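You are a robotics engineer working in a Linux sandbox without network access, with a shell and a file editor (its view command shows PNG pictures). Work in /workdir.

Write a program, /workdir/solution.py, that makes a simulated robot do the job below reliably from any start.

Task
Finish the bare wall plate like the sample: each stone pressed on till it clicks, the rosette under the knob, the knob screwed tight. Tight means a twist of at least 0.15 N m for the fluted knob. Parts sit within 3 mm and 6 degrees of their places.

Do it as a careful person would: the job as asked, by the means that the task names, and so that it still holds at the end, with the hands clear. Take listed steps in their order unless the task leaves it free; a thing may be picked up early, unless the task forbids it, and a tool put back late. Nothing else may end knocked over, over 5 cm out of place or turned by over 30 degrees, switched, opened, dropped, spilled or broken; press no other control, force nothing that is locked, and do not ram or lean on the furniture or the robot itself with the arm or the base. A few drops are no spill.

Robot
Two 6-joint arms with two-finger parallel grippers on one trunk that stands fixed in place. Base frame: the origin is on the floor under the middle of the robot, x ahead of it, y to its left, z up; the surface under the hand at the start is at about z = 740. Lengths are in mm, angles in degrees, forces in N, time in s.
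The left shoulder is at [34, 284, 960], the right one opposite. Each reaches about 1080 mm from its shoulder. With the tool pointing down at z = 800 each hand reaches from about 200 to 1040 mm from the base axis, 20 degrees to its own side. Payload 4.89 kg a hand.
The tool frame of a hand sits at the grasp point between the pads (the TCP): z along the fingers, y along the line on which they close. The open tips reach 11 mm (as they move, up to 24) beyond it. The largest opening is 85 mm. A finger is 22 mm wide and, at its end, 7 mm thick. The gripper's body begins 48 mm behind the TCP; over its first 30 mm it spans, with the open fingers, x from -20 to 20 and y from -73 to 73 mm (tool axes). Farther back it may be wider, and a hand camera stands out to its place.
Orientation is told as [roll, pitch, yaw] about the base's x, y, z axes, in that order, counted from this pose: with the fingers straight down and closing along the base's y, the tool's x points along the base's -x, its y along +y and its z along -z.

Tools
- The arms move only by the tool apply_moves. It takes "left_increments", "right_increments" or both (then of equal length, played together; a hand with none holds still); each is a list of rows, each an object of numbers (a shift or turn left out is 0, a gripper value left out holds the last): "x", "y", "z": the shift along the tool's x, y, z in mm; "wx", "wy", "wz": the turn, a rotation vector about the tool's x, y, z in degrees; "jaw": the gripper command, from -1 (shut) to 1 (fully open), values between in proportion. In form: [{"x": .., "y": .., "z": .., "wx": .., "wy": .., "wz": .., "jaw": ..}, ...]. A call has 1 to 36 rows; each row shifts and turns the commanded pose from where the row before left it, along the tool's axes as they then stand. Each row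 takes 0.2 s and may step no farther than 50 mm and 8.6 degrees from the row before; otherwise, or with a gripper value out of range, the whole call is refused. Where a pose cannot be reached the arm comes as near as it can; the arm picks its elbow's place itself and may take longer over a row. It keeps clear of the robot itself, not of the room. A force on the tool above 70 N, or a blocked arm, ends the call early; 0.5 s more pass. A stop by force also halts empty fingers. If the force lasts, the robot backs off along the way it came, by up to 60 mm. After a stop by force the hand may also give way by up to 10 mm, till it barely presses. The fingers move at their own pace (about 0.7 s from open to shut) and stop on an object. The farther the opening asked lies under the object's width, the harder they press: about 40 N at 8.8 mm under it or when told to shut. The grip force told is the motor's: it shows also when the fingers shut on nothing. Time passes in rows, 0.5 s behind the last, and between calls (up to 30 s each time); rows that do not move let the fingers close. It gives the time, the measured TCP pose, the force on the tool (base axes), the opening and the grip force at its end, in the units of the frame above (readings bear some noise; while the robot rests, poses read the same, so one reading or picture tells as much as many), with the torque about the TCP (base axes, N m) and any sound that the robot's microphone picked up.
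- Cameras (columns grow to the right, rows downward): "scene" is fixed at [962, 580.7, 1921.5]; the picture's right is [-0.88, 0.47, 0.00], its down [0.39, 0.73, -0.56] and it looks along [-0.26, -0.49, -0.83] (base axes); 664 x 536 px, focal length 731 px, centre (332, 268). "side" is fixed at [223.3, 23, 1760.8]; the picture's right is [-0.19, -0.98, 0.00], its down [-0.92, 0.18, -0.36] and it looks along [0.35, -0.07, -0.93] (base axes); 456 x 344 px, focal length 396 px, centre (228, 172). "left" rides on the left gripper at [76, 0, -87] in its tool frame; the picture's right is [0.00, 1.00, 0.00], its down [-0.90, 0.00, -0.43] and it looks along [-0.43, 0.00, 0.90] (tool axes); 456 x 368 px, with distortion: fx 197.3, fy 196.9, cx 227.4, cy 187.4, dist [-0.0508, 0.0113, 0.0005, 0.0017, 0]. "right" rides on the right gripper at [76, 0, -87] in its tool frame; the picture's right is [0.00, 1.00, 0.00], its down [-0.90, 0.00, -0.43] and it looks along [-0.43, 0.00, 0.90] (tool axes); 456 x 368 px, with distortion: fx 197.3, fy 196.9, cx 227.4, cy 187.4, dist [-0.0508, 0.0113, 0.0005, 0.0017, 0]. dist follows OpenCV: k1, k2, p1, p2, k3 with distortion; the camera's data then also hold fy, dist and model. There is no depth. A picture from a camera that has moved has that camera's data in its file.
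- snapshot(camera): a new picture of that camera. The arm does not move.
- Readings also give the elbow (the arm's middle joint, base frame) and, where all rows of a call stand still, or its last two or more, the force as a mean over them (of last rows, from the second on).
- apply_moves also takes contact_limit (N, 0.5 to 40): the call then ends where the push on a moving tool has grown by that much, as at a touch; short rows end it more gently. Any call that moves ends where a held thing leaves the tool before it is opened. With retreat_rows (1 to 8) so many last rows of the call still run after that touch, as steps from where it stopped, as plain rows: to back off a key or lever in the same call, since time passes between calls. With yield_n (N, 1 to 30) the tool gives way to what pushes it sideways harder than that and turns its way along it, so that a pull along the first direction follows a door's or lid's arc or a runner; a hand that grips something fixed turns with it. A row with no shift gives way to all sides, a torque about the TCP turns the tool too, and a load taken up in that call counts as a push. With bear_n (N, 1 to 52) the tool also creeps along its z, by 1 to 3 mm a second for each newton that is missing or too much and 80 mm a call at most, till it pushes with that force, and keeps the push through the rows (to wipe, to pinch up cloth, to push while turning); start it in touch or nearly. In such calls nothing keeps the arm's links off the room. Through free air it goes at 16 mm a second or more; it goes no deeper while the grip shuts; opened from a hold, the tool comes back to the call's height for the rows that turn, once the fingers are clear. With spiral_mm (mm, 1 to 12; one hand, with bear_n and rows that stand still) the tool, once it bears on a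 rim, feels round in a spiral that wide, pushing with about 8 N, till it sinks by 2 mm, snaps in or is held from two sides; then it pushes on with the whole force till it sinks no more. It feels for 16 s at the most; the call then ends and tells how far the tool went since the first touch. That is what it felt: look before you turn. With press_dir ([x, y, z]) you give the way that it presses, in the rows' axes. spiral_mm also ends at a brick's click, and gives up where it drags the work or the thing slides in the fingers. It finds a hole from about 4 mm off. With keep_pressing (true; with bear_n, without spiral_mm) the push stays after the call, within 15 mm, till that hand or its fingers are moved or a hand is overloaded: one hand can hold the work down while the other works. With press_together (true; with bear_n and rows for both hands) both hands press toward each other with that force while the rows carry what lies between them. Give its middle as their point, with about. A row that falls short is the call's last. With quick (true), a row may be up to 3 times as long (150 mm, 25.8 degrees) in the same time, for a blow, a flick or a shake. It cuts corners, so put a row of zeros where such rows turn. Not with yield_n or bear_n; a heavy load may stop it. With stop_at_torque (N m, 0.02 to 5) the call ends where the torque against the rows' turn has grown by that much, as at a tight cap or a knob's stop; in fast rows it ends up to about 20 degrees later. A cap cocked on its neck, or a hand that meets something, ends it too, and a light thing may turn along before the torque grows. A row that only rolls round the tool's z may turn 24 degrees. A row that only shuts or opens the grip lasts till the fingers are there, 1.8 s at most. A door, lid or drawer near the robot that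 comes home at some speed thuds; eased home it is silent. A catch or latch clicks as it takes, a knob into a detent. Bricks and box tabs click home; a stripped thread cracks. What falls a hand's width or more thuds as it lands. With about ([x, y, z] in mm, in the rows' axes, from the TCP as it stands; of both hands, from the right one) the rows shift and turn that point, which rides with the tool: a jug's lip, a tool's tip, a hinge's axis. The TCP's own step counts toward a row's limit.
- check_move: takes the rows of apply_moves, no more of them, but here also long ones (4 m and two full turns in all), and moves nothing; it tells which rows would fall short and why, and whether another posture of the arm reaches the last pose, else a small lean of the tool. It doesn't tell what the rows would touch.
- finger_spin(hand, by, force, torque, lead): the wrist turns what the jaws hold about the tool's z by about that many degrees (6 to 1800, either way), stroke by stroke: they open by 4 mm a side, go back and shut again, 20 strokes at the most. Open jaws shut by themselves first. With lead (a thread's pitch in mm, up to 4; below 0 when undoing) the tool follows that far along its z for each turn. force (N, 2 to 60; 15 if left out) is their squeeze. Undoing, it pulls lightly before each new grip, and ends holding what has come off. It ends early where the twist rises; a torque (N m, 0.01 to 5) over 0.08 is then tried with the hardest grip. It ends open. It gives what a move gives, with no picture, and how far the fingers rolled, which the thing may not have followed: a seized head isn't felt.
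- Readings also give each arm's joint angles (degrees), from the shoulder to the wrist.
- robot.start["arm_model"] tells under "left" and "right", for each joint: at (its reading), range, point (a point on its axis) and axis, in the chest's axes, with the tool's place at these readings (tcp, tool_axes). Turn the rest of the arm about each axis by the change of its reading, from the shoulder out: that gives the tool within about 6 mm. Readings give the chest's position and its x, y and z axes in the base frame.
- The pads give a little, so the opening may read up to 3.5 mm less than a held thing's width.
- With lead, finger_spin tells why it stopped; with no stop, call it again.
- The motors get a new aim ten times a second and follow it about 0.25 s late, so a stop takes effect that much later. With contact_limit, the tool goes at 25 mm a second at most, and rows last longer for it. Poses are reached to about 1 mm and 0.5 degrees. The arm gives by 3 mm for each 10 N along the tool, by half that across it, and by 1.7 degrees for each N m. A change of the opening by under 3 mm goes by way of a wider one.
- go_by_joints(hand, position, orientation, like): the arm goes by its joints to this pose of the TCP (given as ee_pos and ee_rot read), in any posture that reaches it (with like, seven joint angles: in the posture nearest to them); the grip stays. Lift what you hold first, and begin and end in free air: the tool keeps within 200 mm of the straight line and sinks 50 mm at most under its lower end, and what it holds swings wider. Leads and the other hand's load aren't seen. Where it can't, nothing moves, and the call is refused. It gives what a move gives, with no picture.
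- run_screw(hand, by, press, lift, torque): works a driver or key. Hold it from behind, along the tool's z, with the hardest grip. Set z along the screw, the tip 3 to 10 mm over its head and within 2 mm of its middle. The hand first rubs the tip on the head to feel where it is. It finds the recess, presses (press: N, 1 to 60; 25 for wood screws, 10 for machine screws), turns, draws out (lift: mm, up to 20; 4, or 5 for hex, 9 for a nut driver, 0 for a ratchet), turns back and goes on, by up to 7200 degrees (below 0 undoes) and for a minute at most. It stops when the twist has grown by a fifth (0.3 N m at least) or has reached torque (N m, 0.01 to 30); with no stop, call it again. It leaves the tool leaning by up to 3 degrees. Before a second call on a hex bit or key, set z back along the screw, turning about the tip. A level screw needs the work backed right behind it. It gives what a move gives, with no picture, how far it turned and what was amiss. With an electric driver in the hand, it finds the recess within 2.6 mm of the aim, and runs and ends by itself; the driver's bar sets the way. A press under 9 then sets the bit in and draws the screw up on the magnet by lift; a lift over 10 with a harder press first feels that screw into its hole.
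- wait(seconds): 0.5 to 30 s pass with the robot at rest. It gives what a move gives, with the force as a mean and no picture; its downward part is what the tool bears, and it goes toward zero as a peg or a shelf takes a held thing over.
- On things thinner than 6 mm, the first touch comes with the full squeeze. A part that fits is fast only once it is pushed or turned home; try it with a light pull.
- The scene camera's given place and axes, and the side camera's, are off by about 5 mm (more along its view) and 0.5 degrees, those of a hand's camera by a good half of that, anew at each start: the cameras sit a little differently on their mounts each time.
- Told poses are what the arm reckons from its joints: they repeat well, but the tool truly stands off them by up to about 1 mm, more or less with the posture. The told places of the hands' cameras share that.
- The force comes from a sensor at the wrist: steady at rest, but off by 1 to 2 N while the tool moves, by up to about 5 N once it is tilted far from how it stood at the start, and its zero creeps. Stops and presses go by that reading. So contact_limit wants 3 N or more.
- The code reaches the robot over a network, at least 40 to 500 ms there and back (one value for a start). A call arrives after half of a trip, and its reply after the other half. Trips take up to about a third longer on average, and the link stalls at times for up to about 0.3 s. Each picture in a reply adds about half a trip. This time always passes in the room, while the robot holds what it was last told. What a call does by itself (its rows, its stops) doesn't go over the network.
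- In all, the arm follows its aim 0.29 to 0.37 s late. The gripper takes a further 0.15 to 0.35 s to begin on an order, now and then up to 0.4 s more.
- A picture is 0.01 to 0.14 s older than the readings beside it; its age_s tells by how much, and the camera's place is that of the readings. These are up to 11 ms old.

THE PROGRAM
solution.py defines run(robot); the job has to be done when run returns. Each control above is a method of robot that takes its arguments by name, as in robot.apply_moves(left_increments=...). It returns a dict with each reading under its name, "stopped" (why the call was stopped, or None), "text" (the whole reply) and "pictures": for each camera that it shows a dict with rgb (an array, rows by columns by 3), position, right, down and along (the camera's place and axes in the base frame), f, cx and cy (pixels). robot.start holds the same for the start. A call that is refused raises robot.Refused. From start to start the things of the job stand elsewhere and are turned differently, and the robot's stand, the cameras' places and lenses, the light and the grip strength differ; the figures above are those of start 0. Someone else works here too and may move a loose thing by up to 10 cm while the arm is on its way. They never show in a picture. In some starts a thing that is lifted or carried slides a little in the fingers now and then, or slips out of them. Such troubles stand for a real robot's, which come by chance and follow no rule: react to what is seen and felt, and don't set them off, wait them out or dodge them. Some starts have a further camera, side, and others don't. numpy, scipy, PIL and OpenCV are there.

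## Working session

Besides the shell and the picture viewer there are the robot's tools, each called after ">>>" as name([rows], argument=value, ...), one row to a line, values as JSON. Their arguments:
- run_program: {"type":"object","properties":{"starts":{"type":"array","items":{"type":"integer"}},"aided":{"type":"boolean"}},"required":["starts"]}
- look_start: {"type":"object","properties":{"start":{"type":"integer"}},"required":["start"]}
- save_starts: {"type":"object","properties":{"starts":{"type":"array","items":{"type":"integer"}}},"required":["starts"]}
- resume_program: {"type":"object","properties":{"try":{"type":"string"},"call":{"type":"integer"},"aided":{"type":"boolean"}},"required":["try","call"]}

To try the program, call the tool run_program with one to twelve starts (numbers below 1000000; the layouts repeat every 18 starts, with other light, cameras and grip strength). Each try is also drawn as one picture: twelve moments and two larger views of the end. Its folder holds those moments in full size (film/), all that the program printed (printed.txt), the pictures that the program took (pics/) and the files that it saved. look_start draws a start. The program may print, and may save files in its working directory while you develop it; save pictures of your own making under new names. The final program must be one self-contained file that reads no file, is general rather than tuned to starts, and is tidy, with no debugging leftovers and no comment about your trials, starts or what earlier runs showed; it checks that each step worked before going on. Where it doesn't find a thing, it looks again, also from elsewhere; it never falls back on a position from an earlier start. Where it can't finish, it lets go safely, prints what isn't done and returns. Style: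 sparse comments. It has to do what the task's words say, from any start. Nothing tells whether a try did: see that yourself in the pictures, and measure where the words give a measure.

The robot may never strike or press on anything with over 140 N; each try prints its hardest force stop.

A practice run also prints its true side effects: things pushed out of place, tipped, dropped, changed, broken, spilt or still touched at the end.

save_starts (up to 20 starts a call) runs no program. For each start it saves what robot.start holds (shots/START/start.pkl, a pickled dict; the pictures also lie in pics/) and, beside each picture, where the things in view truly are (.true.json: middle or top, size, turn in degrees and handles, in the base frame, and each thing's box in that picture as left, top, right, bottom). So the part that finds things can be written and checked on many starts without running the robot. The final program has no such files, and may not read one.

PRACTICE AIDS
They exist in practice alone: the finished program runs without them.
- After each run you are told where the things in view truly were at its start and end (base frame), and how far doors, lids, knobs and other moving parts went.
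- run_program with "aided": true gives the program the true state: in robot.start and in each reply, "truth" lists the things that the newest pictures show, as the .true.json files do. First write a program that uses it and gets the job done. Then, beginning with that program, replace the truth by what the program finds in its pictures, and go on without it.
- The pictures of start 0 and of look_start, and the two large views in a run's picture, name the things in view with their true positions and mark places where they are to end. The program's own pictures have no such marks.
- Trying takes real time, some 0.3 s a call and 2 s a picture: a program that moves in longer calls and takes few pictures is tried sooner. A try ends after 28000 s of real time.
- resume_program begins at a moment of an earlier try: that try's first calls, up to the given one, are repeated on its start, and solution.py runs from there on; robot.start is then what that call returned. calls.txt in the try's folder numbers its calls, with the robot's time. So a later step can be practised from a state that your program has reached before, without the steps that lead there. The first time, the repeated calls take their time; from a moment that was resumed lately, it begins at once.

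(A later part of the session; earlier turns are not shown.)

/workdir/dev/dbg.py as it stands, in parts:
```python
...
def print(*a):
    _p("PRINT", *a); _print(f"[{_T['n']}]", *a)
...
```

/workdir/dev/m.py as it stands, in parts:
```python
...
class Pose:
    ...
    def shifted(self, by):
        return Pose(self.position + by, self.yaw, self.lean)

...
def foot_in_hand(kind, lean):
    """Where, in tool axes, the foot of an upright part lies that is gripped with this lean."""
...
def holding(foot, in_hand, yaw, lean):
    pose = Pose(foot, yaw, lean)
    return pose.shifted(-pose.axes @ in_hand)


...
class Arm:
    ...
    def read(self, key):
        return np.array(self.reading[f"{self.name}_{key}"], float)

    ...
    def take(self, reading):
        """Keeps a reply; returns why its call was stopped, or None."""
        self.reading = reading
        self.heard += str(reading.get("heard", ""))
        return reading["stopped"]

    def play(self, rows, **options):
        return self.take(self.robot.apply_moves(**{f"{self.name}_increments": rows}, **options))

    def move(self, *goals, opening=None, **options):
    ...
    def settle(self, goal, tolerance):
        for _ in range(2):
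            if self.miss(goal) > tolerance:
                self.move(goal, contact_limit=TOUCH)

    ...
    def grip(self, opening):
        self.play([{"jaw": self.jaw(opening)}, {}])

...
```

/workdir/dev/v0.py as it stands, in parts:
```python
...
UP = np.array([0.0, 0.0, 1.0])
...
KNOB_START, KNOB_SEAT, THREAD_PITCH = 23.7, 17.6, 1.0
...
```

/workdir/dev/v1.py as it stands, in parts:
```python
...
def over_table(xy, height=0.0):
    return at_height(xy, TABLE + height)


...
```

>>> run_program(starts=[200,201,202,203,204,205,206,207,208,209,210,211])

```text
start 200: the program ran to its end; ended at 802 s after 402 calls; force stops 0; side effects: none; picture: runs/027_start200/film.png
truly, at the start (base frame, mm): bare wall plate middle [653.0, -120.0, 753.0], turned 135.0 degrees; enamel rosette middle [896.0, -10.0, 745.0], turned 166.0 degrees; fluted knob middle [748.0, -403.0, 755.0], turned -31.0 degrees; green stone middle [747.0, 131.0, 749.0], turned -171.0 degrees; green stone middle [872.0, -223.0, 749.0], turned -41.0 degrees; green stone middle [679.0, 178.0, 749.0], turned -179.0 degrees; green stone middle [924.0, -193.0, 749.0], turned -154.0 degrees; red stone middle [609.0, 105.0, 749.0], turned 36.0 degrees; blue stone middle [823.0, 246.0, 749.0], turned 168.0 degrees; red stone middle [558.0, -378.0, 749.0], turned -174.0 degrees; blue stone middle [859.0, 87.0, 749.0], turned 23.0 degrees; red stone middle [819.0, 165.0, 749.0], turned 52.0 degrees; blue stone middle [919.0, -303.0, 749.0], turned -128.0 degrees; red stone middle [978.0, -301.0, 749.0], turned 35.0 degrees; blue stone middle [571.0, -332.0, 749.0], turned 44.0 degrees
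truly, at the end (base frame, mm): bare wall plate middle [652.0, -119.0, 753.0], turned 135.0 degrees; enamel rosette middle [652.0, -120.0, 752.0], turned 158.0 degrees; fluted knob middle [652.0, -119.0, 772.0], turned -53.0 degrees; green stone middle [621.0, -151.0, 756.0], turned -161.0 degrees; green stone middle [684.0, -87.0, 756.0], turned -42.0 degrees; green stone middle [620.0, -88.0, 756.0], turned -178.0 degrees; green stone middle [684.0, -151.0, 756.0], turned -167.0 degrees; red stone middle [594.0, -61.0, 756.0], turned -11.0 degrees; blue stone middle [652.0, -36.0, 756.0], turned 75.0 degrees; red stone middle [594.0, -178.0, 756.0], turned -148.0 degrees; blue stone middle [652.0, -202.0, 756.0], turned -68.0 degrees; red stone middle [711.0, -61.0, 756.0], turned 102.0 degrees; blue stone middle [735.0, -119.0, 756.0], turned 47.0 degrees; red stone middle [711.0, -178.0, 756.0], turned -12.0 degrees; blue stone middle [569.0, -119.0, 756.0], turned 43.0 degrees
Setback: the blue part left the fingers.
Setback: a blue part had fallen over.
Setback: a blue part had fallen over.
The plate is finished.

start 201: the program ran to its end; ended at 639 s after 300 calls; force stops 0; side effects: none; picture: runs/027_start201/film.png
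truly, at the start (base frame, mm): bare wall plate middle [813.0, 113.0, 753.0], turned 1.0 degrees; enamel rosette middle [638.0, 231.0, 745.0], turned 89.0 degrees; fluted knob middle [516.0, -127.0, 755.0], turned 98.0 degrees; green stone middle [654.0, 179.0, 749.0], turned -150.0 degrees; green stone middle [673.0, -78.0, 749.0], turned 169.0 degrees; green stone middle [632.0, -16.0, 749.0], turned -153.0 degrees; green stone middle [734.0, -276.0, 749.0], turned 101.0 degrees; red stone middle [846.0, 290.0, 749.0], turned -51.0 degrees; blue stone middle [788.0, 290.0, 749.0], turned 148.0 degrees; red stone middle [902.0, -137.0, 749.0], turned 0.0 degrees; blue stone middle [963.0, 318.0, 749.0], turned 172.0 degrees; red stone middle [562.0, 224.0, 749.0], turned 167.0 degrees; blue stone middle [872.0, -46.0, 749.0], turned 37.0 degrees; red stone middle [560.0, 53.0, 749.0], turned -113.0 degrees; blue stone middle [826.0, -75.0, 749.0], turned -42.0 degrees
truly, at the end (base frame, mm): bare wall plate middle [812.0, 114.0, 753.0], turned 1.0 degrees; enamel rosette middle [812.0, 114.0, 752.0], turned 45.0 degrees; fluted knob middle [812.0, 114.0, 772.0], turned 75.0 degrees; green stone middle [857.0, 114.0, 756.0], turned -118.0 degrees; green stone middle [812.0, 159.0, 756.0], turned 174.0 degrees; green stone middle [813.0, 69.0, 756.0], turned 153.0 degrees; green stone middle [767.0, 113.0, 756.0], turned 105.0 degrees; red stone middle [895.0, 115.0, 756.0], turned -45.0 degrees; blue stone middle [870.0, 173.0, 756.0], turned -166.0 degrees; red stone middle [814.0, 31.0, 756.0], turned 87.0 degrees; blue stone middle [872.0, 56.0, 756.0], turned 147.0 degrees; red stone middle [811.0, 197.0, 756.0], turned 74.0 degrees; blue stone middle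 [753.0, 171.0, 756.0], turned -5.0 degrees; red stone middle [729.0, 112.0, 756.0], turned -116.0 degrees; blue stone middle [755.0, 54.0, 756.0], turned 8.0 degrees
Setback: the blue part is no longer where it was seen.
The plate is finished.

start 202: the program ran to its end; ended at 821 s after 394 calls; force stops 0; side effects: none; picture: runs/027_start202/film.png
truly, at the start (base frame, mm): bare wall plate middle [765.0, -30.0, 753.0], turned -86.0 degrees; enamel rosette middle [712.0, 341.0, 745.0], turned -22.0 degrees; fluted knob middle [837.0, -251.0, 755.0], turned 5.0 degrees; green stone middle [791.0, 173.0, 749.0], turned -31.0 degrees; green stone middle [771.0, -324.0, 749.0], turned 127.0 degrees; green stone middle [858.0, 201.0, 749.0], turned -35.0 degrees; green stone middle [888.0, -222.0, 749.0], turned -97.0 degrees; red stone middle [590.0, 165.0, 749.0], turned -163.0 degrees; blue stone middle [898.0, 270.0, 749.0], turned -85.0 degrees; red stone middle [721.0, -285.0, 749.0], turned 150.0 degrees; blue stone middle [548.0, 294.0, 749.0], turned 162.0 degrees; red stone middle [942.0, 242.0, 749.0], turned 10.0 degrees; blue stone middle [554.0, -191.0, 749.0], turned 78.0 degrees; red stone middle [638.0, -259.0, 749.0], turned 155.0 degrees; blue stone middle [705.0, -219.0, 749.0], turned -6.0 degrees
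truly, at the end (base frame, mm): bare wall plate middle [763.0, -31.0, 753.0], turned -86.0 degrees; enamel rosette middle [762.0, -31.0, 752.0], turned -64.0 degrees; fluted knob middle [763.0, -31.0, 772.0], turned -13.0 degrees; green stone middle [718.0, -34.0, 756.0], turned -24.0 degrees; green stone middle [766.0, -76.0, 756.0], turned 130.0 degrees; green stone middle [759.0, 14.0, 756.0], turned -35.0 degrees; green stone middle [807.0, -28.0, 756.0], turned -100.0 degrees; red stone middle [845.0, -25.0, 756.0], turned -161.0 degrees; blue stone middle [700.0, 23.0, 756.0], turned -121.0 degrees; red stone middle [680.0, -37.0, 756.0], turned 156.0 degrees; blue stone middle [817.0, 32.0, 756.0], turned 63.0 degrees; red stone middle [757.0, 52.0, 756.0], turned -80.0 degrees; blue stone middle [708.0, -94.0, 756.0], turned 126.0 degrees; red stone middle [768.0, -114.0, 756.0], turned -114.0 degrees; blue stone middle [825.0, -85.0, 756.0], turned -53.0 degrees
Setback: the blue part left the fingers.
Setback: a blue part had fallen over.
Setback: a blue part had fallen over.
The plate is finished.

start 203: the program ran to its end; ended at 1117 s after 546 calls; force stops 0; side effects: none; picture: runs/027_start203/film.png
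truly, at the start (base frame, mm): bare wall plate middle [695.0, 0.0, 753.0], turned -90.0 degrees; enamel rosette middle [695.0, 242.0, 745.0], turned 70.0 degrees; fluted knob middle [850.0, -64.0, 755.0], turned 173.0 degrees; green stone middle [721.0, 182.0, 749.0], turned -73.0 degrees; green stone middle [718.0, -287.0, 749.0], turned -112.0 degrees; green stone middle [799.0, 258.0, 749.0], turned 126.0 degrees; green stone middle [766.0, -253.0, 749.0], turned -46.0 degrees; red stone middle [624.0, 354.0, 749.0], turned 160.0 degrees; blue stone middle [797.0, 171.0, 749.0], turned -34.0 degrees; red stone middle [771.0, -205.0, 749.0], turned -59.0 degrees; blue stone middle [576.0, 238.0, 749.0], turned -31.0 degrees; red stone middle [854.0, 118.0, 749.0], turned -32.0 degrees; blue stone middle [632.0, -231.0, 749.0], turned -156.0 degrees; red stone middle [523.0, -56.0, 749.0], turned -17.0 degrees; blue stone middle [875.0, -167.0, 749.0], turned -97.0 degrees
truly, at the end (base frame, mm): bare wall plate middle [638.0, 65.0, 753.0], turned -89.0 degrees; enamel rosette middle [637.0, 65.0, 752.0], turned 24.0 degrees; fluted knob middle [638.0, 65.0, 772.0], turned 154.0 degrees; green stone middle [637.0, 110.0, 756.0], turned -128.0 degrees; green stone middle [593.0, 64.0, 756.0], turned -111.0 degrees; green stone middle [683.0, 66.0, 756.0], turned 124.0 degrees; green stone middle [639.0, 20.0, 756.0], turned -82.0 degrees; red stone middle [555.0, 63.0, 756.0], turned 160.0 degrees; blue stone middle [580.0, 5.0, 756.0], turned 13.0 degrees; red stone middle [640.0, -18.0, 756.0], turned 34.0 degrees; blue stone middle [578.0, 122.0, 756.0], turned -79.0 degrees; red stone middle [721.0, 67.0, 756.0], turned 44.0 degrees; blue stone middle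 [698.0, 8.0, 756.0], turned -109.0 degrees; red stone middle [636.0, 148.0, 756.0], turned -102.0 degrees; blue stone middle [695.0, 125.0, 756.0], turned -50.0 degrees
Setback: the views of the plate do not agree.
Setback: the blue part left the fingers.
Setback: the red part left the fingers.
Setback: a blue part had fallen over.
Setback: a red part had fallen over.
Setback: a red part had fallen over.
Setback: a blue part had fallen over.
Setback: a blue part had fallen over.
The plate is finished.

start 204: the program ran to its end; ended at 659 s after 299 calls; force stops 0; side effects: none; picture: runs/027_start204/film.png
truly, at the start (base frame, mm): bare wall plate middle [745.0, 0.0, 753.0], turned -90.0 degrees; enamel rosette middle [791.0, 256.0, 745.0], turned -54.0 degrees; fluted knob middle [836.0, -178.0, 755.0], turned 86.0 degrees; green stone middle [791.0, 363.0, 749.0], turned 178.0 degrees; green stone middle [527.0, -86.0, 749.0], turned -88.0 degrees; green stone middle [691.0, 170.0, 749.0], turned 169.0 degrees; green stone middle [906.0, 54.0, 749.0], turned -174.0 degrees; red stone middle [593.0, 251.0, 749.0], turned -41.0 degrees; blue stone middle [731.0, 199.0, 749.0], turned -15.0 degrees; red stone middle [556.0, 26.0, 749.0], turned 93.0 degrees; blue stone middle [784.0, 166.0, 749.0], turned -155.0 degrees; red stone middle [886.0, 210.0, 749.0], turned -133.0 degrees; blue stone middle [453.0, -234.0, 749.0], turned -80.0 degrees; red stone middle [928.0, -298.0, 749.0], turned -43.0 degrees; blue stone middle [648.0, -215.0, 749.0], turned 158.0 degrees
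truly, at the end (base frame, mm): bare wall plate middle [744.0, -1.0, 753.0], turned -90.0 degrees; enamel rosette middle [744.0, 0.0, 752.0], turned -91.0 degrees; fluted knob middle [744.0, -1.0, 772.0], turned 65.0 degrees; green stone middle [744.0, 44.0, 756.0], turned 176.0 degrees; green stone middle [744.0, -46.0, 756.0], turned -87.0 degrees; green stone middle [699.0, 0.0, 756.0], turned 165.0 degrees; green stone middle [789.0, -1.0, 756.0], turned -172.0 degrees; red stone middle [661.0, 0.0, 756.0], turned -37.0 degrees; blue stone middle [686.0, 58.0, 756.0], turned -58.0 degrees; red stone middle [744.0, -84.0, 756.0], turned -178.0 degrees; blue stone middle [803.0, 58.0, 756.0], turned -116.0 degrees; red stone middle [744.0, 82.0, 756.0], turned 109.0 degrees; blue stone middle [685.0, -59.0, 756.0], turned -29.0 degrees; red stone middle [827.0, -1.0, 756.0], turned -45.0 degrees; blue stone middle [802.0, -60.0, 756.0], turned 121.0 degrees
Setback: the red part left the fingers.
The plate is finished.

start 205: the program ran to its end; ended at 642 s after 297 calls; force stops 0; side effects: none; picture: runs/027_start205/film.png
truly, at the start (base frame, mm): bare wall plate middle [713.0, 19.0, 753.0], turned -83.0 degrees; enamel rosette middle [633.0, 201.0, 745.0], turned -97.0 degrees; fluted knob middle [831.0, -259.0, 755.0], turned -126.0 degrees; green stone middle [660.0, 325.0, 749.0], turned -115.0 degrees; green stone middle [673.0, -390.0, 749.0], turned 114.0 degrees; green stone middle [496.0, 32.0, 749.0], turned -10.0 degrees; green stone middle [750.0, -150.0, 749.0], turned 84.0 degrees; red stone middle [867.0, 243.0, 749.0], turned -69.0 degrees; blue stone middle [702.0, 288.0, 749.0], turned -66.0 degrees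; red stone middle [652.0, -215.0, 749.0], turned 51.0 degrees; blue stone middle [769.0, 199.0, 749.0], turned 156.0 degrees; red stone middle [897.0, -150.0, 749.0], turned 106.0 degrees; blue stone middle [540.0, 107.0, 749.0], turned -30.0 degrees; red stone middle [685.0, -275.0, 749.0], turned 85.0 degrees; blue stone middle [477.0, -169.0, 749.0], turned 154.0 degrees
truly, at the end (base frame, mm): bare wall plate middle [711.0, 19.0, 753.0], turned -83.0 degrees; enamel rosette middle [711.0, 19.0, 752.0], turned -129.0 degrees; fluted knob middle [711.0, 19.0, 772.0], turned -145.0 degrees; green stone middle [706.0, 63.0, 756.0], turned -111.0 degrees; green stone middle [667.0, 13.0, 756.0], turned 109.0 degrees; green stone middle [756.0, 24.0, 756.0], turned -14.0 degrees; green stone middle [717.0, -26.0, 756.0], turned 86.0 degrees; red stone middle [702.0, 101.0, 756.0], turned -158.0 degrees; blue stone middle [646.0, 70.0, 756.0], turned -109.0 degrees; red stone middle [721.0, -64.0, 756.0], turned 150.0 degrees; blue stone middle [763.0, 84.0, 756.0], turned -152.0 degrees; red stone middle [794.0, 28.0, 756.0], turned 52.0 degrees; blue stone middle [776.0, -33.0, 756.0], turned -72.0 degrees; red stone middle [629.0, 9.0, 756.0], turned 80.0 degrees; blue stone middle [660.0, -46.0, 756.0], turned -160.0 degrees
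Setback: the red part left the fingers.
The plate is finished.

start 206: the program ran to its end; ended at 635 s after 278 calls; force stops 0; side effects: none; picture: runs/027_start206/film.png
truly, at the start (base frame, mm): bare wall plate middle [710.0, -60.0, 753.0], turned -161.0 degrees; enamel rosette middle [892.0, 147.0, 745.0], turned -106.0 degrees; fluted knob middle [941.0, -351.0, 755.0], turned 133.0 degrees; green stone middle [657.0, 249.0, 749.0], turned 60.0 degrees; green stone middle [745.0, -424.0, 749.0], turned -67.0 degrees; green stone middle [952.0, -79.0, 749.0], turned -144.0 degrees; green stone middle [851.0, -334.0, 749.0], turned 118.0 degrees; red stone middle [726.0, 151.0, 749.0], turned -10.0 degrees; blue stone middle [967.0, 121.0, 749.0], turned 68.0 degrees; red stone middle [804.0, -326.0, 749.0], turned -70.0 degrees; blue stone middle [907.0, -52.0, 749.0], turned -111.0 degrees; red stone middle [956.0, 171.0, 749.0], turned 70.0 degrees; blue stone middle [520.0, -314.0, 749.0], turned -108.0 degrees; red stone middle [689.0, -248.0, 749.0], turned 86.0 degrees; blue stone middle [910.0, -299.0, 749.0], turned -165.0 degrees
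truly, at the end (base frame, mm): bare wall plate middle [709.0, -60.0, 753.0], turned -162.0 degrees; enamel rosette middle [709.0, -60.0, 752.0], turned -118.0 degrees; fluted knob middle [709.0, -60.0, 772.0], turned 114.0 degrees; green stone middle [695.0, -17.0, 756.0], turned 59.0 degrees; green stone middle [666.0, -74.0, 756.0], turned -67.0 degrees; green stone middle [752.0, -46.0, 756.0], turned -144.0 degrees; green stone middle [723.0, -102.0, 756.0], turned 109.0 degrees; red stone middle [683.0, 19.0, 756.0], turned -82.0 degrees; blue stone middle [783.0, -97.0, 756.0], turned 44.0 degrees; red stone middle [735.0, -139.0, 756.0], turned -138.0 degrees; blue stone middle [635.0, -23.0, 756.0], turned -138.0 degrees; red stone middle [788.0, -33.0, 756.0], turned 92.0 degrees; blue stone middle [672.0, -134.0, 756.0], turned -43.0 degrees; red stone middle [630.0, -86.0, 756.0], turned 101.0 degrees; blue stone middle [746.0, 14.0, 756.0], turned -103.0 degrees
The plate is finished.

start 207: the program ran to its end; ended at 644 s after 282 calls; force stops 0; side effects: none; picture: runs/027_start207/film.png
truly, at the start (base frame, mm): bare wall plate middle [704.0, 3.0, 753.0], turned -87.0 degrees; enamel rosette middle [637.0, 265.0, 745.0], turned 63.0 degrees; fluted knob middle [536.0, -120.0, 755.0], turned -156.0 degrees; green stone middle [579.0, 327.0, 749.0], turned -46.0 degrees; green stone middle [805.0, -210.0, 749.0], turned 36.0 degrees; green stone middle [565.0, 248.0, 749.0], turned 94.0 degrees; green stone middle [866.0, -145.0, 749.0], turned 113.0 degrees; red stone middle [762.0, 253.0, 749.0], turned -45.0 degrees; blue stone middle [882.0, 230.0, 749.0], turned -83.0 degrees; red stone middle [446.0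, 64.0, 749.0], turned -77.0 degrees; blue stone middle [503.0, 6.0, 749.0], turned -79.0 degrees; red stone middle [568.0, 186.0, 749.0], turned 154.0 degrees; blue stone middle [606.0, -271.0, 749.0], turned -36.0 degrees; red stone middle [684.0, -223.0, 749.0], turned 52.0 degrees; blue stone middle [511.0, -179.0, 749.0], turned -96.0 degrees
truly, at the end (base frame, mm): bare wall plate middle [703.0, 2.0, 753.0], turned -86.0 degrees; enamel rosette middle [703.0, 2.0, 752.0], turned 26.0 degrees; fluted knob middle [703.0, 2.0, 772.0], turned -178.0 degrees; green stone middle [659.0, -1.0, 756.0], turned -48.0 degrees; green stone middle [706.0, -43.0, 756.0], turned 37.0 degrees; green stone middle [701.0, 47.0, 756.0], turned 92.0 degrees; green stone middle [748.0, 5.0, 756.0], turned 74.0 degrees; red stone middle [698.0, 85.0, 756.0], turned -134.0 degrees; blue stone middle [766.0, -53.0, 756.0], turned -59.0 degrees; red stone middle [709.0, -81.0, 756.0], turned 19.0 degrees; blue stone middle [641.0, 57.0, 756.0], turned -120.0 degrees; red stone middle [786.0, 7.0, 756.0], turned 157.0 degrees; blue stone middle [648.0, -60.0, 756.0], turned 9.0 degrees; red stone middle [621.0, -3.0, 756.0], turned 55.0 degrees; blue stone middle [758.0, 64.0, 756.0], turned -48.0 degrees
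The plate is finished.

start 208: the program ran to its end; ended at 588 s after 278 calls; force stops 0; side effects: none; picture: runs/027_start208/film.png
truly, at the start (base frame, mm): bare wall plate middle [691.0, -67.0, 753.0], turned -82.0 degrees; enamel rosette middle [470.0, 162.0, 745.0], turned 86.0 degrees; fluted knob middle [756.0, -319.0, 755.0], turned -52.0 degrees; green stone middle [612.0, 314.0, 749.0], turned 72.0 degrees; green stone middle [658.0, -284.0, 749.0], turned -10.0 degrees; green stone middle [471.0, 89.0, 749.0], turned -172.0 degrees; green stone middle [861.0, -116.0, 749.0], turned 90.0 degrees; red stone middle [491.0, -66.0, 749.0], turned 45.0 degrees; blue stone middle [773.0, 167.0, 749.0], turned -67.0 degrees; red stone middle [831.0, -281.0, 749.0], turned 137.0 degrees; blue stone middle [826.0, 155.0, 749.0], turned 178.0 degrees; red stone middle [656.0, 129.0, 749.0], turned -145.0 degrees; blue stone middle [809.0, -236.0, 749.0], turned 93.0 degrees; red stone middle [610.0, -323.0, 749.0], turned -91.0 degrees; blue stone middle [558.0, -277.0, 749.0], turned 153.0 degrees
truly, at the end (base frame, mm): bare wall plate middle [690.0, -67.0, 753.0], turned -82.0 degrees; enamel rosette middle [690.0, -67.0, 752.0], turned 52.0 degrees; fluted knob middle [690.0, -67.0, 772.0], turned -75.0 degrees; green stone middle [683.0, -23.0, 756.0], turned 78.0 degrees; green stone middle [696.0, -112.0, 756.0], turned -5.0 degrees; green stone middle [645.0, -73.0, 756.0], turned -170.0 degrees; green stone middle [734.0, -61.0, 756.0], turned 89.0 degrees; red stone middle [607.0, -79.0, 756.0], turned 53.0 degrees; blue stone middle [623.0, -17.0, 756.0], turned -108.0 degrees; red stone middle [772.0, -56.0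, 756.0], turned 162.0 degrees; blue stone middle [740.0, -1.0, 756.0], turned -135.0 degrees; red stone middle [678.0, 15.0, 756.0], turned 134.0 degrees; blue stone middle [756.0, -117.0, 756.0], turned 58.0 degrees; red stone middle [701.0, -149.0, 756.0], turned 5.0 degrees; blue stone middle [640.0, -133.0, 756.0], turned -159.0 degrees
The plate is finished.

start 209: the program ran to its end; ended at 619 s after 280 calls; force stops 0; side effects: none; picture: runs/027_start209/film.png
truly, at the start (base frame, mm): bare wall plate middle [679.0, 122.0, 753.0], turned -99.0 degrees; enamel rosette middle [868.0, 19.0, 745.0], turned -112.0 degrees; fluted knob middle [803.0, -64.0, 755.0], turned 64.0 degrees; green stone middle [884.0, 306.0, 749.0], turned 180.0 degrees; green stone middle [798.0, -189.0, 749.0], turned 15.0 degrees; green stone middle [461.0, 217.0, 749.0], turned 28.0 degrees; green stone middle [864.0, -111.0, 749.0], turned 15.0 degrees; red stone middle [938.0, 325.0, 749.0], turned 58.0 degrees; blue stone middle [778.0, 360.0, 749.0], turned 121.0 degrees; red stone middle [649.0, -149.0, 749.0], turned 58.0 degrees; blue stone middle [753.0, 309.0, 749.0], turned 67.0 degrees; red stone middle [915.0, 156.0, 749.0], turned 39.0 degrees; blue stone middle [717.0, -185.0, 749.0], turned -97.0 degrees; red stone middle [640.0, -71.0, 749.0], turned 49.0 degrees; blue stone middle [857.0, -57.0, 749.0], turned 86.0 degrees
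truly, at the end (base frame, mm): bare wall plate middle [679.0, 122.0, 753.0], turned -99.0 degrees; enamel rosette middle [678.0, 121.0, 752.0], turned -76.0 degrees; fluted knob middle [679.0, 122.0, 772.0], turned 40.0 degrees; green stone middle [723.0, 115.0, 756.0], turned 177.0 degrees; green stone middle [672.0, 77.0, 756.0], turned 16.0 degrees; green stone middle [634.0, 129.0, 756.0], turned 28.0 degrees; green stone middle [685.0, 166.0, 756.0], turned 14.0 degrees; red stone middle [761.0, 109.0, 756.0], turned 56.0 degrees; blue stone middle [746.0, 171.0, 756.0], turned 151.0 degrees; red stone middle [666.0, 40.0, 756.0], turned 138.0 degrees; blue stone middle [630.0, 189.0, 756.0], turned 18.0 degrees; red stone middle [597.0, 135.0, 756.0], turned 36.0 degrees; blue stone middle [612.0, 73.0, 756.0], turned -60.0 degrees; red stone middle [691.0, 204.0, 756.0], turned -51.0 degrees; blue stone middle [728.0, 55.0, 756.0], turned 20.0 degrees
The plate is finished.

start 210: the program ran to its end; ended at 676 s after 303 calls; force stops 0; side effects: none; picture: runs/027_start210/film.png
truly, at the start (base frame, mm): bare wall plate middle [745.0, 100.0, 753.0], turned -90.0 degrees; enamel rosette middle [709.0, 312.0, 745.0], turned -37.0 degrees; fluted knob middle [829.0, -146.0, 755.0], turned 108.0 degrees; green stone middle [576.0, 98.0, 749.0], turned -130.0 degrees; green stone middle [905.0, 29.0, 749.0], turned 39.0 degrees; green stone middle [685.0, 474.0, 749.0], turned 129.0 degrees; green stone middle [516.0, -160.0, 749.0], turned -17.0 degrees; red stone middle [811.0, 451.0, 749.0], turned -78.0 degrees; blue stone middle [463.0, 335.0, 749.0], turned -109.0 degrees; red stone middle [602.0, -88.0, 749.0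], turned 98.0 degrees; blue stone middle [859.0, 407.0, 749.0], turned 163.0 degrees; red stone middle [801.0, 321.0, 749.0], turned -44.0 degrees; blue stone middle [974.0, -89.0, 749.0], turned -36.0 degrees; red stone middle [908.0, 249.0, 749.0], turned -133.0 degrees; blue stone middle [929.0, -81.0, 749.0], turned 95.0 degrees
truly, at the end (base frame, mm): bare wall plate middle [744.0, 100.0, 753.0], turned -90.0 degrees; enamel rosette middle [744.0, 100.0, 752.0], turned -68.0 degrees; fluted knob middle [744.0, 100.0, 772.0], turned 92.0 degrees; green stone middle [744.0, 145.0, 756.0], turned -128.0 degrees; green stone middle [789.0, 100.0, 756.0], turned 41.0 degrees; green stone middle [699.0, 100.0, 756.0], turned 136.0 degrees; green stone middle [744.0, 55.0, 756.0], turned -15.0 degrees; red stone middle [744.0, 183.0, 756.0], turned -166.0 degrees; blue stone middle [685.0, 159.0, 756.0], turned -157.0 degrees; red stone middle [661.0, 100.0, 756.0], turned 98.0 degrees; blue stone middle [803.0, 159.0, 756.0], turned -155.0 degrees; red stone middle [744.0, 17.0, 756.0], turned -135.0 degrees; blue stone middle [685.0, 41.0, 756.0], turned -27.0 degrees; red stone middle [827.0, 100.0, 756.0], turned -106.0 degrees; blue stone middle [802.0, 41.0, 756.0], turned -2.0 degrees
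Setback: the blue part is no longer where it was seen.
The plate is finished.

start 211: the program ran to its end; ended at 673 s after 296 calls; force stops 0; side effects: none; picture: runs/027_start211/film.png
truly, at the start (base frame, mm): bare wall plate middle [590.0, 42.0, 753.0], turned -167.0 degrees; enamel rosette middle [867.0, 346.0, 745.0], turned 70.0 degrees; fluted knob middle [786.0, 95.0, 755.0], turned 134.0 degrees; green stone middle [777.0, 151.0, 749.0], turned -118.0 degrees; green stone middle [704.0, -256.0, 749.0], turned 113.0 degrees; green stone middle [659.0, 283.0, 749.0], turned 120.0 degrees; green stone middle [776.0, -19.0, 749.0], turned -130.0 degrees; red stone middle [826.0, 237.0, 749.0], turned -65.0 degrees; blue stone middle [584.0, 327.0, 749.0], turned 84.0 degrees; red stone middle [666.0, -180.0, 749.0], turned 119.0 degrees; blue stone middle [670.0, 363.0, 749.0], turned 58.0 degrees; red stone middle [541.0, 347.0, 749.0], turned -70.0 degrees; blue stone middle [766.0, -161.0, 749.0], turned 131.0 degrees; red stone middle [650.0, -293.0, 749.0], turned 131.0 degrees; blue stone middle [790.0, 28.0, 749.0], turned 138.0 degrees
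truly, at the end (base frame, mm): bare wall plate middle [589.0, 43.0, 753.0], turned -168.0 degrees; enamel rosette middle [589.0, 43.0, 752.0], turned 35.0 degrees; fluted knob middle [589.0, 43.0, 772.0], turned 114.0 degrees; green stone middle [633.0, 52.0, 756.0], turned -122.0 degrees; green stone middle [545.0, 33.0, 756.0], turned 111.0 degrees; green stone middle [580.0, 87.0, 756.0], turned 116.0 degrees; green stone middle [599.0, -1.0, 756.0], turned -131.0 degrees; red stone middle [670.0, 60.0, 756.0], turned -22.0 degrees; blue stone middle [519.0, 87.0, 756.0], turned 57.0 degrees; red stone middle [607.0, -38.0, 756.0], turned -137.0 degrees; blue stone middle [634.0, 112.0, 756.0], turned 100.0 degrees; red stone middle [571.0, 124.0, 756.0], turned -145.0 degrees; blue stone middle [659.0, -2.0, 756.0], turned 101.0 degrees; red stone middle [508.0, 25.0, 756.0], turned 149.0 degrees; blue stone middle [544.0, -27.0, 756.0], turned 10.0 degrees
Setback: the rosette part left the fingers.
The plate is finished.
```

```bash
cd /workdir && ls runs/027_start203 && cat runs/027_start203/printed.txt && head -c 1500 runs/027_start203/calls.txt && ls dev
```

```text
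calls.txt
film
film.png
pics
printed.txt
solution.py
Setback: the views of the plate do not agree.
Setback: the blue part left the fingers.
Setback: the red part left the fingers.
Setback: a blue part had fallen over.
Setback: a red part had fallen over.
Setback: a red part had fallen over.
Setback: a blue part had fallen over.
Setback: a blue part had fallen over.
The plate is finished.
1 2.5 s apply_moves
2 4.3 s apply_moves
3 4.4 s snapshot
4 6.5 s apply_moves
5 6.6 s snapshot
6 8.3 s apply_moves
7 8.4 s snapshot
8 10.5 s apply_moves
9 10.6 s snapshot
10 13.8 s apply_moves
11 13.9 s snapshot
12 16.7 s apply_moves
13 16.8 s snapshot
14 19.5 s apply_moves
15 19.6 s snapshot
16 22.6 s apply_moves
17 22.7 s snapshot
18 28.2 s apply_moves
19 29.2 s apply_moves
20 29.2 s snapshot
21 31.4 s apply_moves
22 31.5 s snapshot
23 33.1 s apply_moves
24 33.2 s snapshot
25 34.9 s apply_moves
26 35.0 s snapshot
27 37.2 s apply_moves
28 37.3 s snapshot
29 39.3 s apply_moves
30 39.4 s snapshot
31 42.6 s apply_moves
32 42.7 s snapshot
33 45.7 s apply_moves
34 45.8 s snapshot
35 48.6 s apply_moves
36 48.7 s snapshot
37 51.6 s apply_moves
38 51.7 s snapshot
39 54.9 s apply_moves
40 55.0 s snapshot
41 58.5 s apply_moves
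42 60.6 s apply_moves
43 60.7 s snapshot
44 62.3 s apply_moves
45 62.3 s snapshot
46 65.4 s apply_moves
47 65.5 s snapshot
48 68.7 s apply_moves
49 68.8 s snapshot
50 72.5 s apply_moves
51 72.6 s snapshot
52 75.6 s apply_moves
53 75.6 s snapshot
54 78.6 s apply_moves
55 78.7 s snapshot
56 82.8 s apply_moves
57 82.9 s snapshot
58 85.0 s apply_moves
59 87.5 s apply_moves
60 89.0 s apply_moves
61 90.2 s apply_moves
62 93.2 s apply_moves
63 93.4 s snapshot
64 94.6 s apply_moves
65 97.5 s apply_moves
66 98.5 s apply_moves
67 99.4 s apply_moves
68 101.9 s apply_moves
69 103.4 s apply_moves
70 104.3 s apply_moves
71 105.9 s apply_moves
72 106.0 s snapshot
73 108.4 s appL.sh
a.png
b.png
base.py
cal.pkl
cam.py
cases.pkl
data.py
dbg.py
e1.py
e2.py
e3.py
e4.py
ed.py
evalcases.py
final_candidate_1.py
lib.py
m.bak
m.pre
m.py
m_left0.png
m_left1.png
m_old.txt
m_right0.png
m_right1.png
m_scene0.png
m_scene1.png
m_side0.png
m_side1.png
mkcases.py
mont.py
r41.pkl
t1.py
t10.py
t11.py
t12.py
t13.py
t14.py
t15.py
t16.py
t17.py
t18.py
t2.py
t20.py
t21.py
t22.py
t23.py
t24.py
t25.py
t26.py
t27.py
t28.py
t29.py
t3.py
t30.py
t31.py
t32.py
t33.py
t34.py
t35.py
t36.py
t37.py
t38.py
t4.py
t40.py
t41.py
t42.py
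t43.py
t44.py
t45.py
t5.py
t6.py
t7.py
t8.py
t9.py
tile.py
v0.bak
v0.py
v1.bak
v1.pre
v1.py
v1_old.txt
x_chk.py
x_drop.py
x_stress.py
x_stress2.py
```

View /workdir/runs/027_start203/film.png

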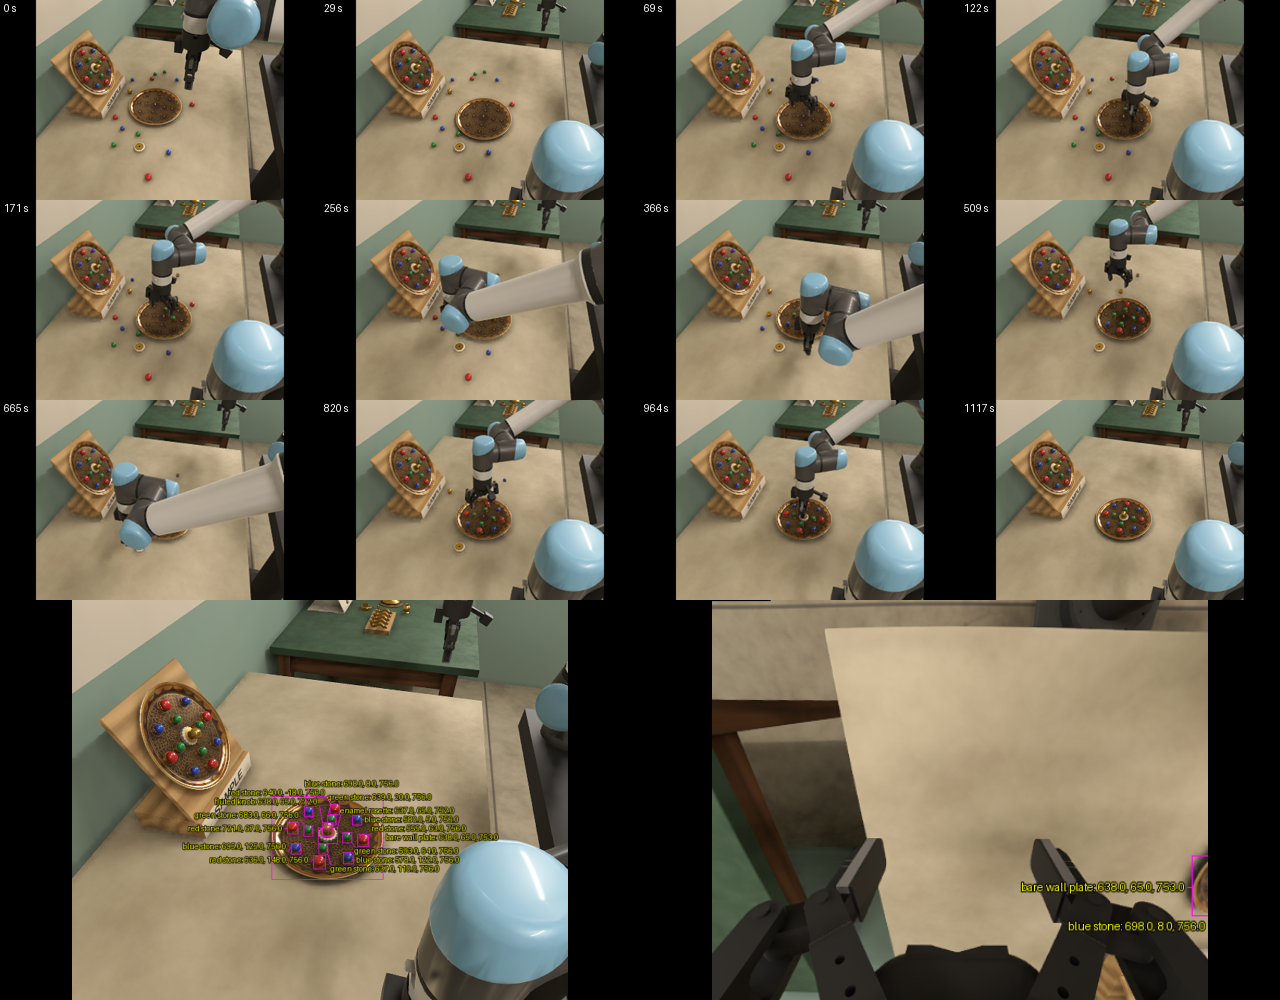

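```bash
cd /workdir && cat > dev/endchk.py <<'E'
import numpy as np
E={
200:((652,-119,135),(652,-120,158),(652,-119),[(621,-151),(684,-87),(620,-88),(684,-151)],[(594,-61),(594,-178),(711,-61),(711,-178)],[(652,-36),(652,-202),(735,-119),(569,-119)]),
201:((812,114,1),(812,114,45),(812,114),[(857,114),(812,159),(813,69),(767,113)],[(895,115),(814,31),(811,197),(729,112)],[(870,173),(872,56),(753,171),(755,54)]),
202:((763,-31,-86),(762,-31,-64),(763,-31),[(718,-34),(766,-76),(759,14),(807,-28)],[(845,-25),(680,-37),(757,52),(768,-114)],[(700,23),(817,32),(708,-94),(825,-85)]),
203:((638,65,-89),(637,65,24),(638,65),[(637,110),(593,64),(683,66),(639,20)],[(555,63),(640,-18),(721,67),(636,148)],[(580,5),(578,122),(698,8),(695,125)]),
204:((744,-1,-90),(744,0,-91),(744,-1),[(744,44),(744,-46),(699,0),(789,-1)],[(661,0),(744,-84),(744,82),(827,-1)],[(686,58),(803,58),(685,-59),(802,-60)]),
205:((711,19,-83),(711,19,-129),(711,19),[(706,63),(667,13),(756,24),(717,-26)],[(702,101),(721,-64),(794,28),(629,9)],[(646,70),(763,84),(776,-33),(660,-46)]),
206:((709,-60,-162),(709,-60,-118),(709,-60),[(695,-17),(666,-74),(752,-46),(723,-102)],[(683,19),(735,-139),(788,-33),(630,-86)],[(783,-97),(635,-23),(672,-134),(746,14)]),
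207:((703,2,-86),(703,2,26),(703,2),[(659,-1),(706,-43),(701,47),(748,5)],[(698,85),(709,-81),(786,7),(621,-3)],[(766,-53),(641,57),(648,-60),(758,64)]),
208:((690,-67,-82),(690,-67,52),(690,-67),[(683,-23),(696,-112),(645,-73),(734,-61)],[(607,-79),(772,-56),(678,15),(701,-149)],[(623,-17),(740,-1),(756,-117),(640,-133)]),
209:((679,122,-99),(678,121,-76),(679,122),[(723,115),(672,77),(634,129),(685,166)],[(761,109),(666,40),(597,135),(691,204)],[(746,171),(630,189),(612,73),(728,55)]),
210:((744,100,-90),(744,100,-68),(744,100),[(744,145),(789,100),(699,100),(744,55)],[(744,183),(661,100),(744,17),(827,100)],[(685,159),(803,159),(685,41),(802,41)]),
211:((589,43,-168),(589,43,35),(589,43),[(633,52),(545,33),(580,87),(599,-1)],[(670,60),(607,-38),(571,124),(508,25)],[(519,87),(634,112),(659,-2),(544,-27)]),
}
for s,(p,r,k,g,re,b) in E.items():
    c=np.array(p[:2],float);w=0
    for pts,rad,a0 in((g,45,0),(re,83,0),(b,83,45)):
        a=np.radians(p[2]+a0+np.arange(0,360,90));P=c+rad*np.c_[np.cos(a),np.sin(a)]
        d=np.linalg.norm(P[:,None]-np.array(pts),axis=2);assert sorted(d.argmin(1))==[0,1,2,3];w=max(w,d.min(1).max())
    print(s,'worst stone %.1f mm'%w,'rosette %.1f mm %.1f deg'%(np.linalg.norm(c-r[:2]),(r[2]-p[2]+11.25)%22.5-11.25),'knob %.1f mm'%np.linalg.norm(c-k))
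E
python3 dev/endchk.py; cat dev/x_chk.py; for s in 200 201 202 203 204 205 206 207 208 209 210 211; do echo $s; tail -n 14 runs/027_start$s/calls.txt | tr '\n' ';' | sed 's/apply_moves/m/g; s/snapshot/P/g'; echo; done
```

```text
200 worst stone 1.0 mm rosette 1.0 mm 0.5 deg knob 0.0 mm
201 worst stone 1.0 mm rosette 0.0 mm -1.0 deg knob 0.0 mm
202 worst stone 0.9 mm rosette 1.0 mm -0.5 deg knob 0.0 mm
203 worst stone 0.7 mm rosette 1.0 mm 0.5 deg knob 0.0 mm
204 worst stone 1.0 mm rosette 1.0 mm -1.0 deg knob 0.0 mm
205 worst stone 1.3 mm rosette 0.0 mm -1.0 deg knob 0.0 mm
206 worst stone 1.4 mm rosette 0.0 mm -1.0 deg knob 0.0 mm
207 worst stone 1.1 mm rosette 0.0 mm -0.5 deg knob 0.0 mm
208 worst stone 0.9 mm rosette 0.0 mm -1.0 deg knob 0.0 mm
209 worst stone 1.1 mm rosette 1.4 mm 0.5 deg knob 0.0 mm
210 worst stone 0.8 mm rosette 0.0 mm -0.5 deg knob 0.0 mm
211 worst stone 1.3 mm rosette 0.0 mm 0.5 deg knob 0.0 mm


def run(robot):
    r = robot.wait(seconds=0.5)
    _print({k: v for k, v in r.items() if k.startswith("left")})
    arm = Arm(robot, "left"); arm.take(r)
    p = arm.pose()
    for goal in (Pose(p.position + [-100, -80, 0], 0, p.lean), Pose(p.position + [-100, -80, 0], p.yaw, p.lean), Pose(p.position, 0, p.lean), Pose(p.position, p.yaw, 0), Pose(p.position, p.yaw, -45)):
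        rows, last = [], p
        for pose in last.steps(goal):
            turn = Rotation.from_matrix(last.axes.T @ pose.axes).as_rotvec(degrees=True)
            values = np.append(last.axes.T @ (pose.position - last.position), turn)
            rows.append(dict(zip(("x", "y", "z", "wx", "wy", "wz"), values.tolist()))); last = pose
        _print(goal.position, goal.yaw, goal.lean, robot.check_move(left_increments=rows)["text"][:500])
200
389 782.2 s m;390 783.1 s m;391 785.2 s m;392 785.3 s P;393 788.6 s m;394 788.7 s P;395 791.7 s m;396 791.8 s P;397 794.8 s m;398 794.9 s P;399 797.9 s m;400 798.0 s P;401 799.2 s m;402 802.1 s m;
201
287 619.1 s m;288 620.1 s m;289 621.7 s m;290 621.8 s P;291 625.1 s m;292 625.2 s P;293 628.3 s m;294 628.4 s P;295 631.2 s m;296 631.4 s P;297 634.4 s m;298 634.5 s P;299 635.7 s m;300 639.1 s m;
202
381 800.3 s m;382 801.3 s m;383 803.0 s m;384 803.2 s P;385 806.6 s m;386 806.7 s P;387 809.8 s m;388 810.0 s P;389 813.1 s m;390 813.2 s P;391 816.3 s m;392 816.4 s P;393 817.7 s m;394 821.4 s m;
203
533 1097.7 s m;534 1098.6 s m;535 1100.2 s m;536 1100.3 s P;537 1103.6 s m;538 1103.7 s P;539 1106.4 s m;540 1106.5 s P;541 1109.5 s m;542 1109.6 s P;543 1112.5 s m;544 1112.6 s P;545 1113.8 s m;546 1117.3 s m;
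204
286 637.8 s m;287 638.8 s m;288 640.5 s m;289 640.7 s P;290 644.1 s m;291 644.3 s P;292 647.4 s m;293 647.5 s P;294 650.5 s m;295 650.6 s P;296 653.7 s m;297 653.9 s P;298 655.1 s m;299 658.8 s m;
205
284 621.5 s m;285 622.5 s m;286 624.1 s m;287 624.3 s P;288 627.6 s m;289 627.8 s P;290 630.8 s m;291 631.0 s P;292 633.8 s m;293 633.9 s P;294 637.0 s m;295 637.1 s P;296 638.3 s m;297 641.9 s m;
206
265 613.5 s m;266 614.6 s m;267 616.4 s m;268 616.6 s P;269 619.8 s m;270 620.0 s P;271 623.1 s m;272 623.3 s P;273 626.2 s m;274 626.4 s P;275 629.6 s m;276 629.8 s P;277 631.2 s m;278 634.8 s m;
207
269 621.0 s m;270 622.1 s m;271 624.1 s m;272 624.3 s P;273 627.8 s m;274 628.0 s P;275 631.3 s m;276 631.5 s P;277 634.7 s m;278 634.9 s P;279 638.2 s m;280 638.4 s P;281 639.8 s m;282 643.5 s m;
208
265 569.1 s m;266 570.1 s m;267 571.7 s m;268 571.8 s P;269 575.0 s m;270 575.1 s P;271 578.1 s m;272 578.1 s P;273 580.9 s m;274 581.0 s P;275 584.0 s m;276 584.1 s P;277 585.2 s m;278 588.5 s m;
209
267 598.5 s m;268 599.6 s m;269 601.3 s m;270 601.5 s P;271 604.7 s m;272 604.9 s P;273 607.8 s m;274 608.0 s P;275 611.2 s m;276 611.3 s P;277 614.5 s m;278 614.7 s P;279 616.0 s m;280 619.2 s m;
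210
290 651.2 s m;291 655.4 s m;292 658.9 s m;293 659.0 s P;294 662.3 s m;295 662.4 s P;296 665.4 s m;297 665.5 s P;298 668.5 s m;299 668.7 s P;300 671.7 s m;301 671.8 s P;302 673.0 s m;303 676.1 s m;
211
283 650.4 s m;284 651.5 s m;285 653.4 s m;286 653.6 s P;287 657.0 s m;288 657.2 s P;289 660.5 s m;290 660.8 s P;291 664.1 s m;292 664.4 s P;293 667.6 s m;294 667.9 s P;295 669.4 s m;296 672.7 s m;
```

```bash
cd /workdir && f=$(find shots -name '*scene*.true.json' | head -1); head -c 900 $f; echo; sed -n 1,60p dev/dbg.py
```

```text
{"time_s": 0.0, "things": [{"name": "bare wall plate", "centre": [813.0, 113.0, 753.0], "size": [252.0, 252.0, 26.0], "yaw": 1.0, "tilt": 0, "foot_top_z": [740.0, 766.0], "box": [178, 282, 351, 413]}, {"name": "enamel rosette", "centre": [638.0, 231.0, 745.0], "size": [44.0, 44.0, 11.0], "yaw": 89.0, "tilt": 0, "foot_top_z": [740.0, 751.0], "box": [313, 442, 347, 476]}, {"name": "fluted knob", "centre": [516.0, -127.0, 755.0], "size": [24.0, 24.0, 29.0], "yaw": 98.0, "tilt": 0, "foot_top_z": [740.0, 769.0], "box": [503, 300, 520, 320]}, {"name": "green stone", "centre": [654.0, 179.0, 749.0], "size": [20.0, 20.0, 18.0], "yaw": -150.0, "tilt": 0, "foot_top_z": [740.0, 758.0], "box": [331, 413, 346, 431]}, {"name": "green stone", "centre": [673.0, -78.0, 749.0], "size": [20.0, 20.0, 18.0], "yaw": 169.0, "tilt": 0, "foot_top_z": [740.0, 758.0], "box": [398, 290, 411, 305]}, {"name": "green 


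# ---- debug wrapper ----
import pickle as _pk, sys as _sys, traceback as _tb, time as _time
_log = open("log.txt", "w"); _T = {"truth": [], "n": 0, "t": 0, "job": None}; _snaps = []
def _p(*a):
    _log.write(" ".join(str(np.round(x, 2).tolist()) if isinstance(x, (np.ndarray, float)) else str(x) for x in a) + "\n"); _log.flush()
_print = print
def print(*a):
    _p("PRINT", *a); _print(f"[{_T['n']}]", *a)
def _kind(t): return t["name"].split()[0] if "stone" in t["name"] else t["name"].split()[-1]
class _Robot:
    def __init__(s, r): s._r = r; s.start = r.start; s.Refused = r.Refused
    def __getattr__(s, name):
        f = getattr(s._r, name)
        def call(**k):
            L = f(**k); _T["n"] += 1
            who = [x.name for x in _tb.extract_stack()[:-1] if x.name not in ("call", "play", "look", "move", "_run_code", "_run_module_as_main", "run", "finish", "next_step", "attempt", "<genexpr>", "_run", "<module>")][-3:]
            if name == "snapshot":
                _T["truth"] = L.get("truth", [])
                j = _T["job"]
                _snaps.append(dict(n=_T["n"], who=who, cam=k["camera"], pic=L["pictures"][k["camera"]], truth=_T["truth"], read=_T.get("read"),
                                   mounts={a.name: a.mount for a in j.arms}, stones=dict(j.stones), plate=j.plate and vars(j.plate).copy(),
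                                   easel=j.easel and vars(j.easel).copy(), hold={a.name: a.hold and vars(a.hold).copy() for a in j.arms}))
                odd = [(_kind(t), t["centre"], t["tilt"]) for t in _T["truth"] if t.get("tilt", 0) > 3 and "sample" not in t["name"] and t["centre"][2] < 830]
                _p(_T["n"], "snap", k["camera"], "/".join(who), "pic", len(_snaps) - 1, odd or "")
            else:
                h = k.get("hand") or ("left" if "left_increments" in k else "right")
                _T["read"] = {a: b for a, b in L.items() if a.startswith(("left_", "right_"))}
                ex = {a: b for a, b in L.items() if not a.startswith(("left", "right", "chest", "time", "text", "truth", "pictures", "stopped"))}
                _p(_T["n"], L["time"], h[0], "/".join(who), L[h + "_ee_pos"], L[h + "_ee_rot"], "F", L[h + "_wrist_force"], "Tz", L[h + "_torque"][2], "w", L[h + "_gripper_width"], L[h + "_gripper_force"], (L["stopped"] or "")[:110].replace("stopped in row", "STOP"), ex or "")
            return L
        return call
_fit_part, _find_plate = fit_part, find_plate
def fit_part(view, kind, xy, foot, *a, **k):
    r = _fit_part(view, kind, xy, foot, *a, **k); who = _sys._getframe(1).f_code.co_name
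    if who not in ("rings", "stone_sits"):
        c = [t for t in _T["truth"] if _kind(t) == kind]
        t = min(c, key=lambda t: np.linalg.norm(np.array(t["centre"]) - at_height(xy, foot + 9))) if c else None
        _p("   FIT", who, kind, "moved", None if r is None else r - xy, "err", None if r is None or not t else r - t["centre"][:2], "dz", t and float(foot + SHAPES[kind].height / 2 - t["centre"][2]), t and (t["centre"], t["yaw"], t["tilt"]))
    return r
def find_plate(view, guess, reach, *a, **k):
    r = _find_plate(view, guess, reach, *a, **k); t = [t for t in _T["truth"] if t["name"] == "bare wall plate"]
    _p("   PLATE", reach, *(["FAIL"] if r is None else ["moved", np.append(r.centre - guess.centre, [r.yaw - guess.yaw]), "err", t and np.append(r.centre - t[0]["centre"][:2], wrapped(r.yaw - t[0]["yaw"], 90))]))
    return r
_stance = stance
def stance(views, kind, *a, **k):
    r = _stance(views, kind, *a, **k); t = min([t for t in _T["truth"] if _kind(t) == kind], key=lambda t: np.linalg.norm(t["centre"] - r.middle), default=None)
    _p("   STANCE", _sys._getframe(1).f_code.co_name, len(views), kind, r.middle, "tilt", round(np.degrees(np.arccos(r.axis[2]))), "match", float(r.match), t and (t["centre"], t["tilt"]))
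    return r
def run(robot):
    job = _T["job"] = Job(_Robot(robot)); t0 = _time.time()
    try:
        job.finish()
    finally:
        _pk.dump(_snaps, open("snaps.pkl", "wb")); _print("calls", _T["n"], "real", round(_time.time() - t0))
```

```bash
cd /workdir && cat > dev/x_twist.py <<'E'


def run(robot):
    def truth(cam):
        t = robot.snapshot(camera=cam)["truth"]
        k = [x for x in t if x["name"] == "fluted knob"]; p = [x for x in t if x["name"] == "bare wall plate"]
        return k[0] if k else None, p[0] if p else None
    knob, plate = truth("scene")
    xy = np.array(plate["centre"][:2])
    arm = Arm.__new__(Arm)
    arm.robot, arm.name, arm.hold, arm.heard = robot, "left" if xy[1] > 0 else "right", None, ""
    arm.take(robot.wait(seconds=0.5))
    pose = holding(over_table(xy, KNOB_SEAT), foot_in_hand("knob", 0), 0, 0)
    arm.move(pose.shifted(70 * UP), opening=34); arm.move(pose.shifted(70 * UP))
    arm.move(pose, contact_limit=5); arm.settle(pose, 1)
    arm.take(robot.wait(seconds=0.5)); zero = arm.read("torque")[2]
    k, p = truth(arm.name); first = (k["yaw"], p["yaw"])
    arm.grip(0)
    out = []
    for i in range(12):
        arm.play([{"wz": 1.0}] * (1 if i < 4 else 3) + [{}] * 3)
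        tz = arm.read("torque")[2] - zero
        if i in (1, 3, 5, 7, 11):
            k, p = truth(arm.name)
            out.append(f"{tz:.3f}@{k['yaw'] - first[0]:.0f}/{p['yaw'] - first[1]:.0f}")
        else:
            out.append(f"{tz:.3f}")
    print("grip", arm.read("gripper_force"), "torque@knob turn/plate turn:", *out)
    arm.grip(34); arm.move(arm.pose().shifted(70 * UP))
E
cat dev/v0.py dev/v1.py dev/m.py dev/x_twist.py > solution.py && python3 -m py_compile solution.py && rm -rf __pycache__
```

```text
(no output)
```

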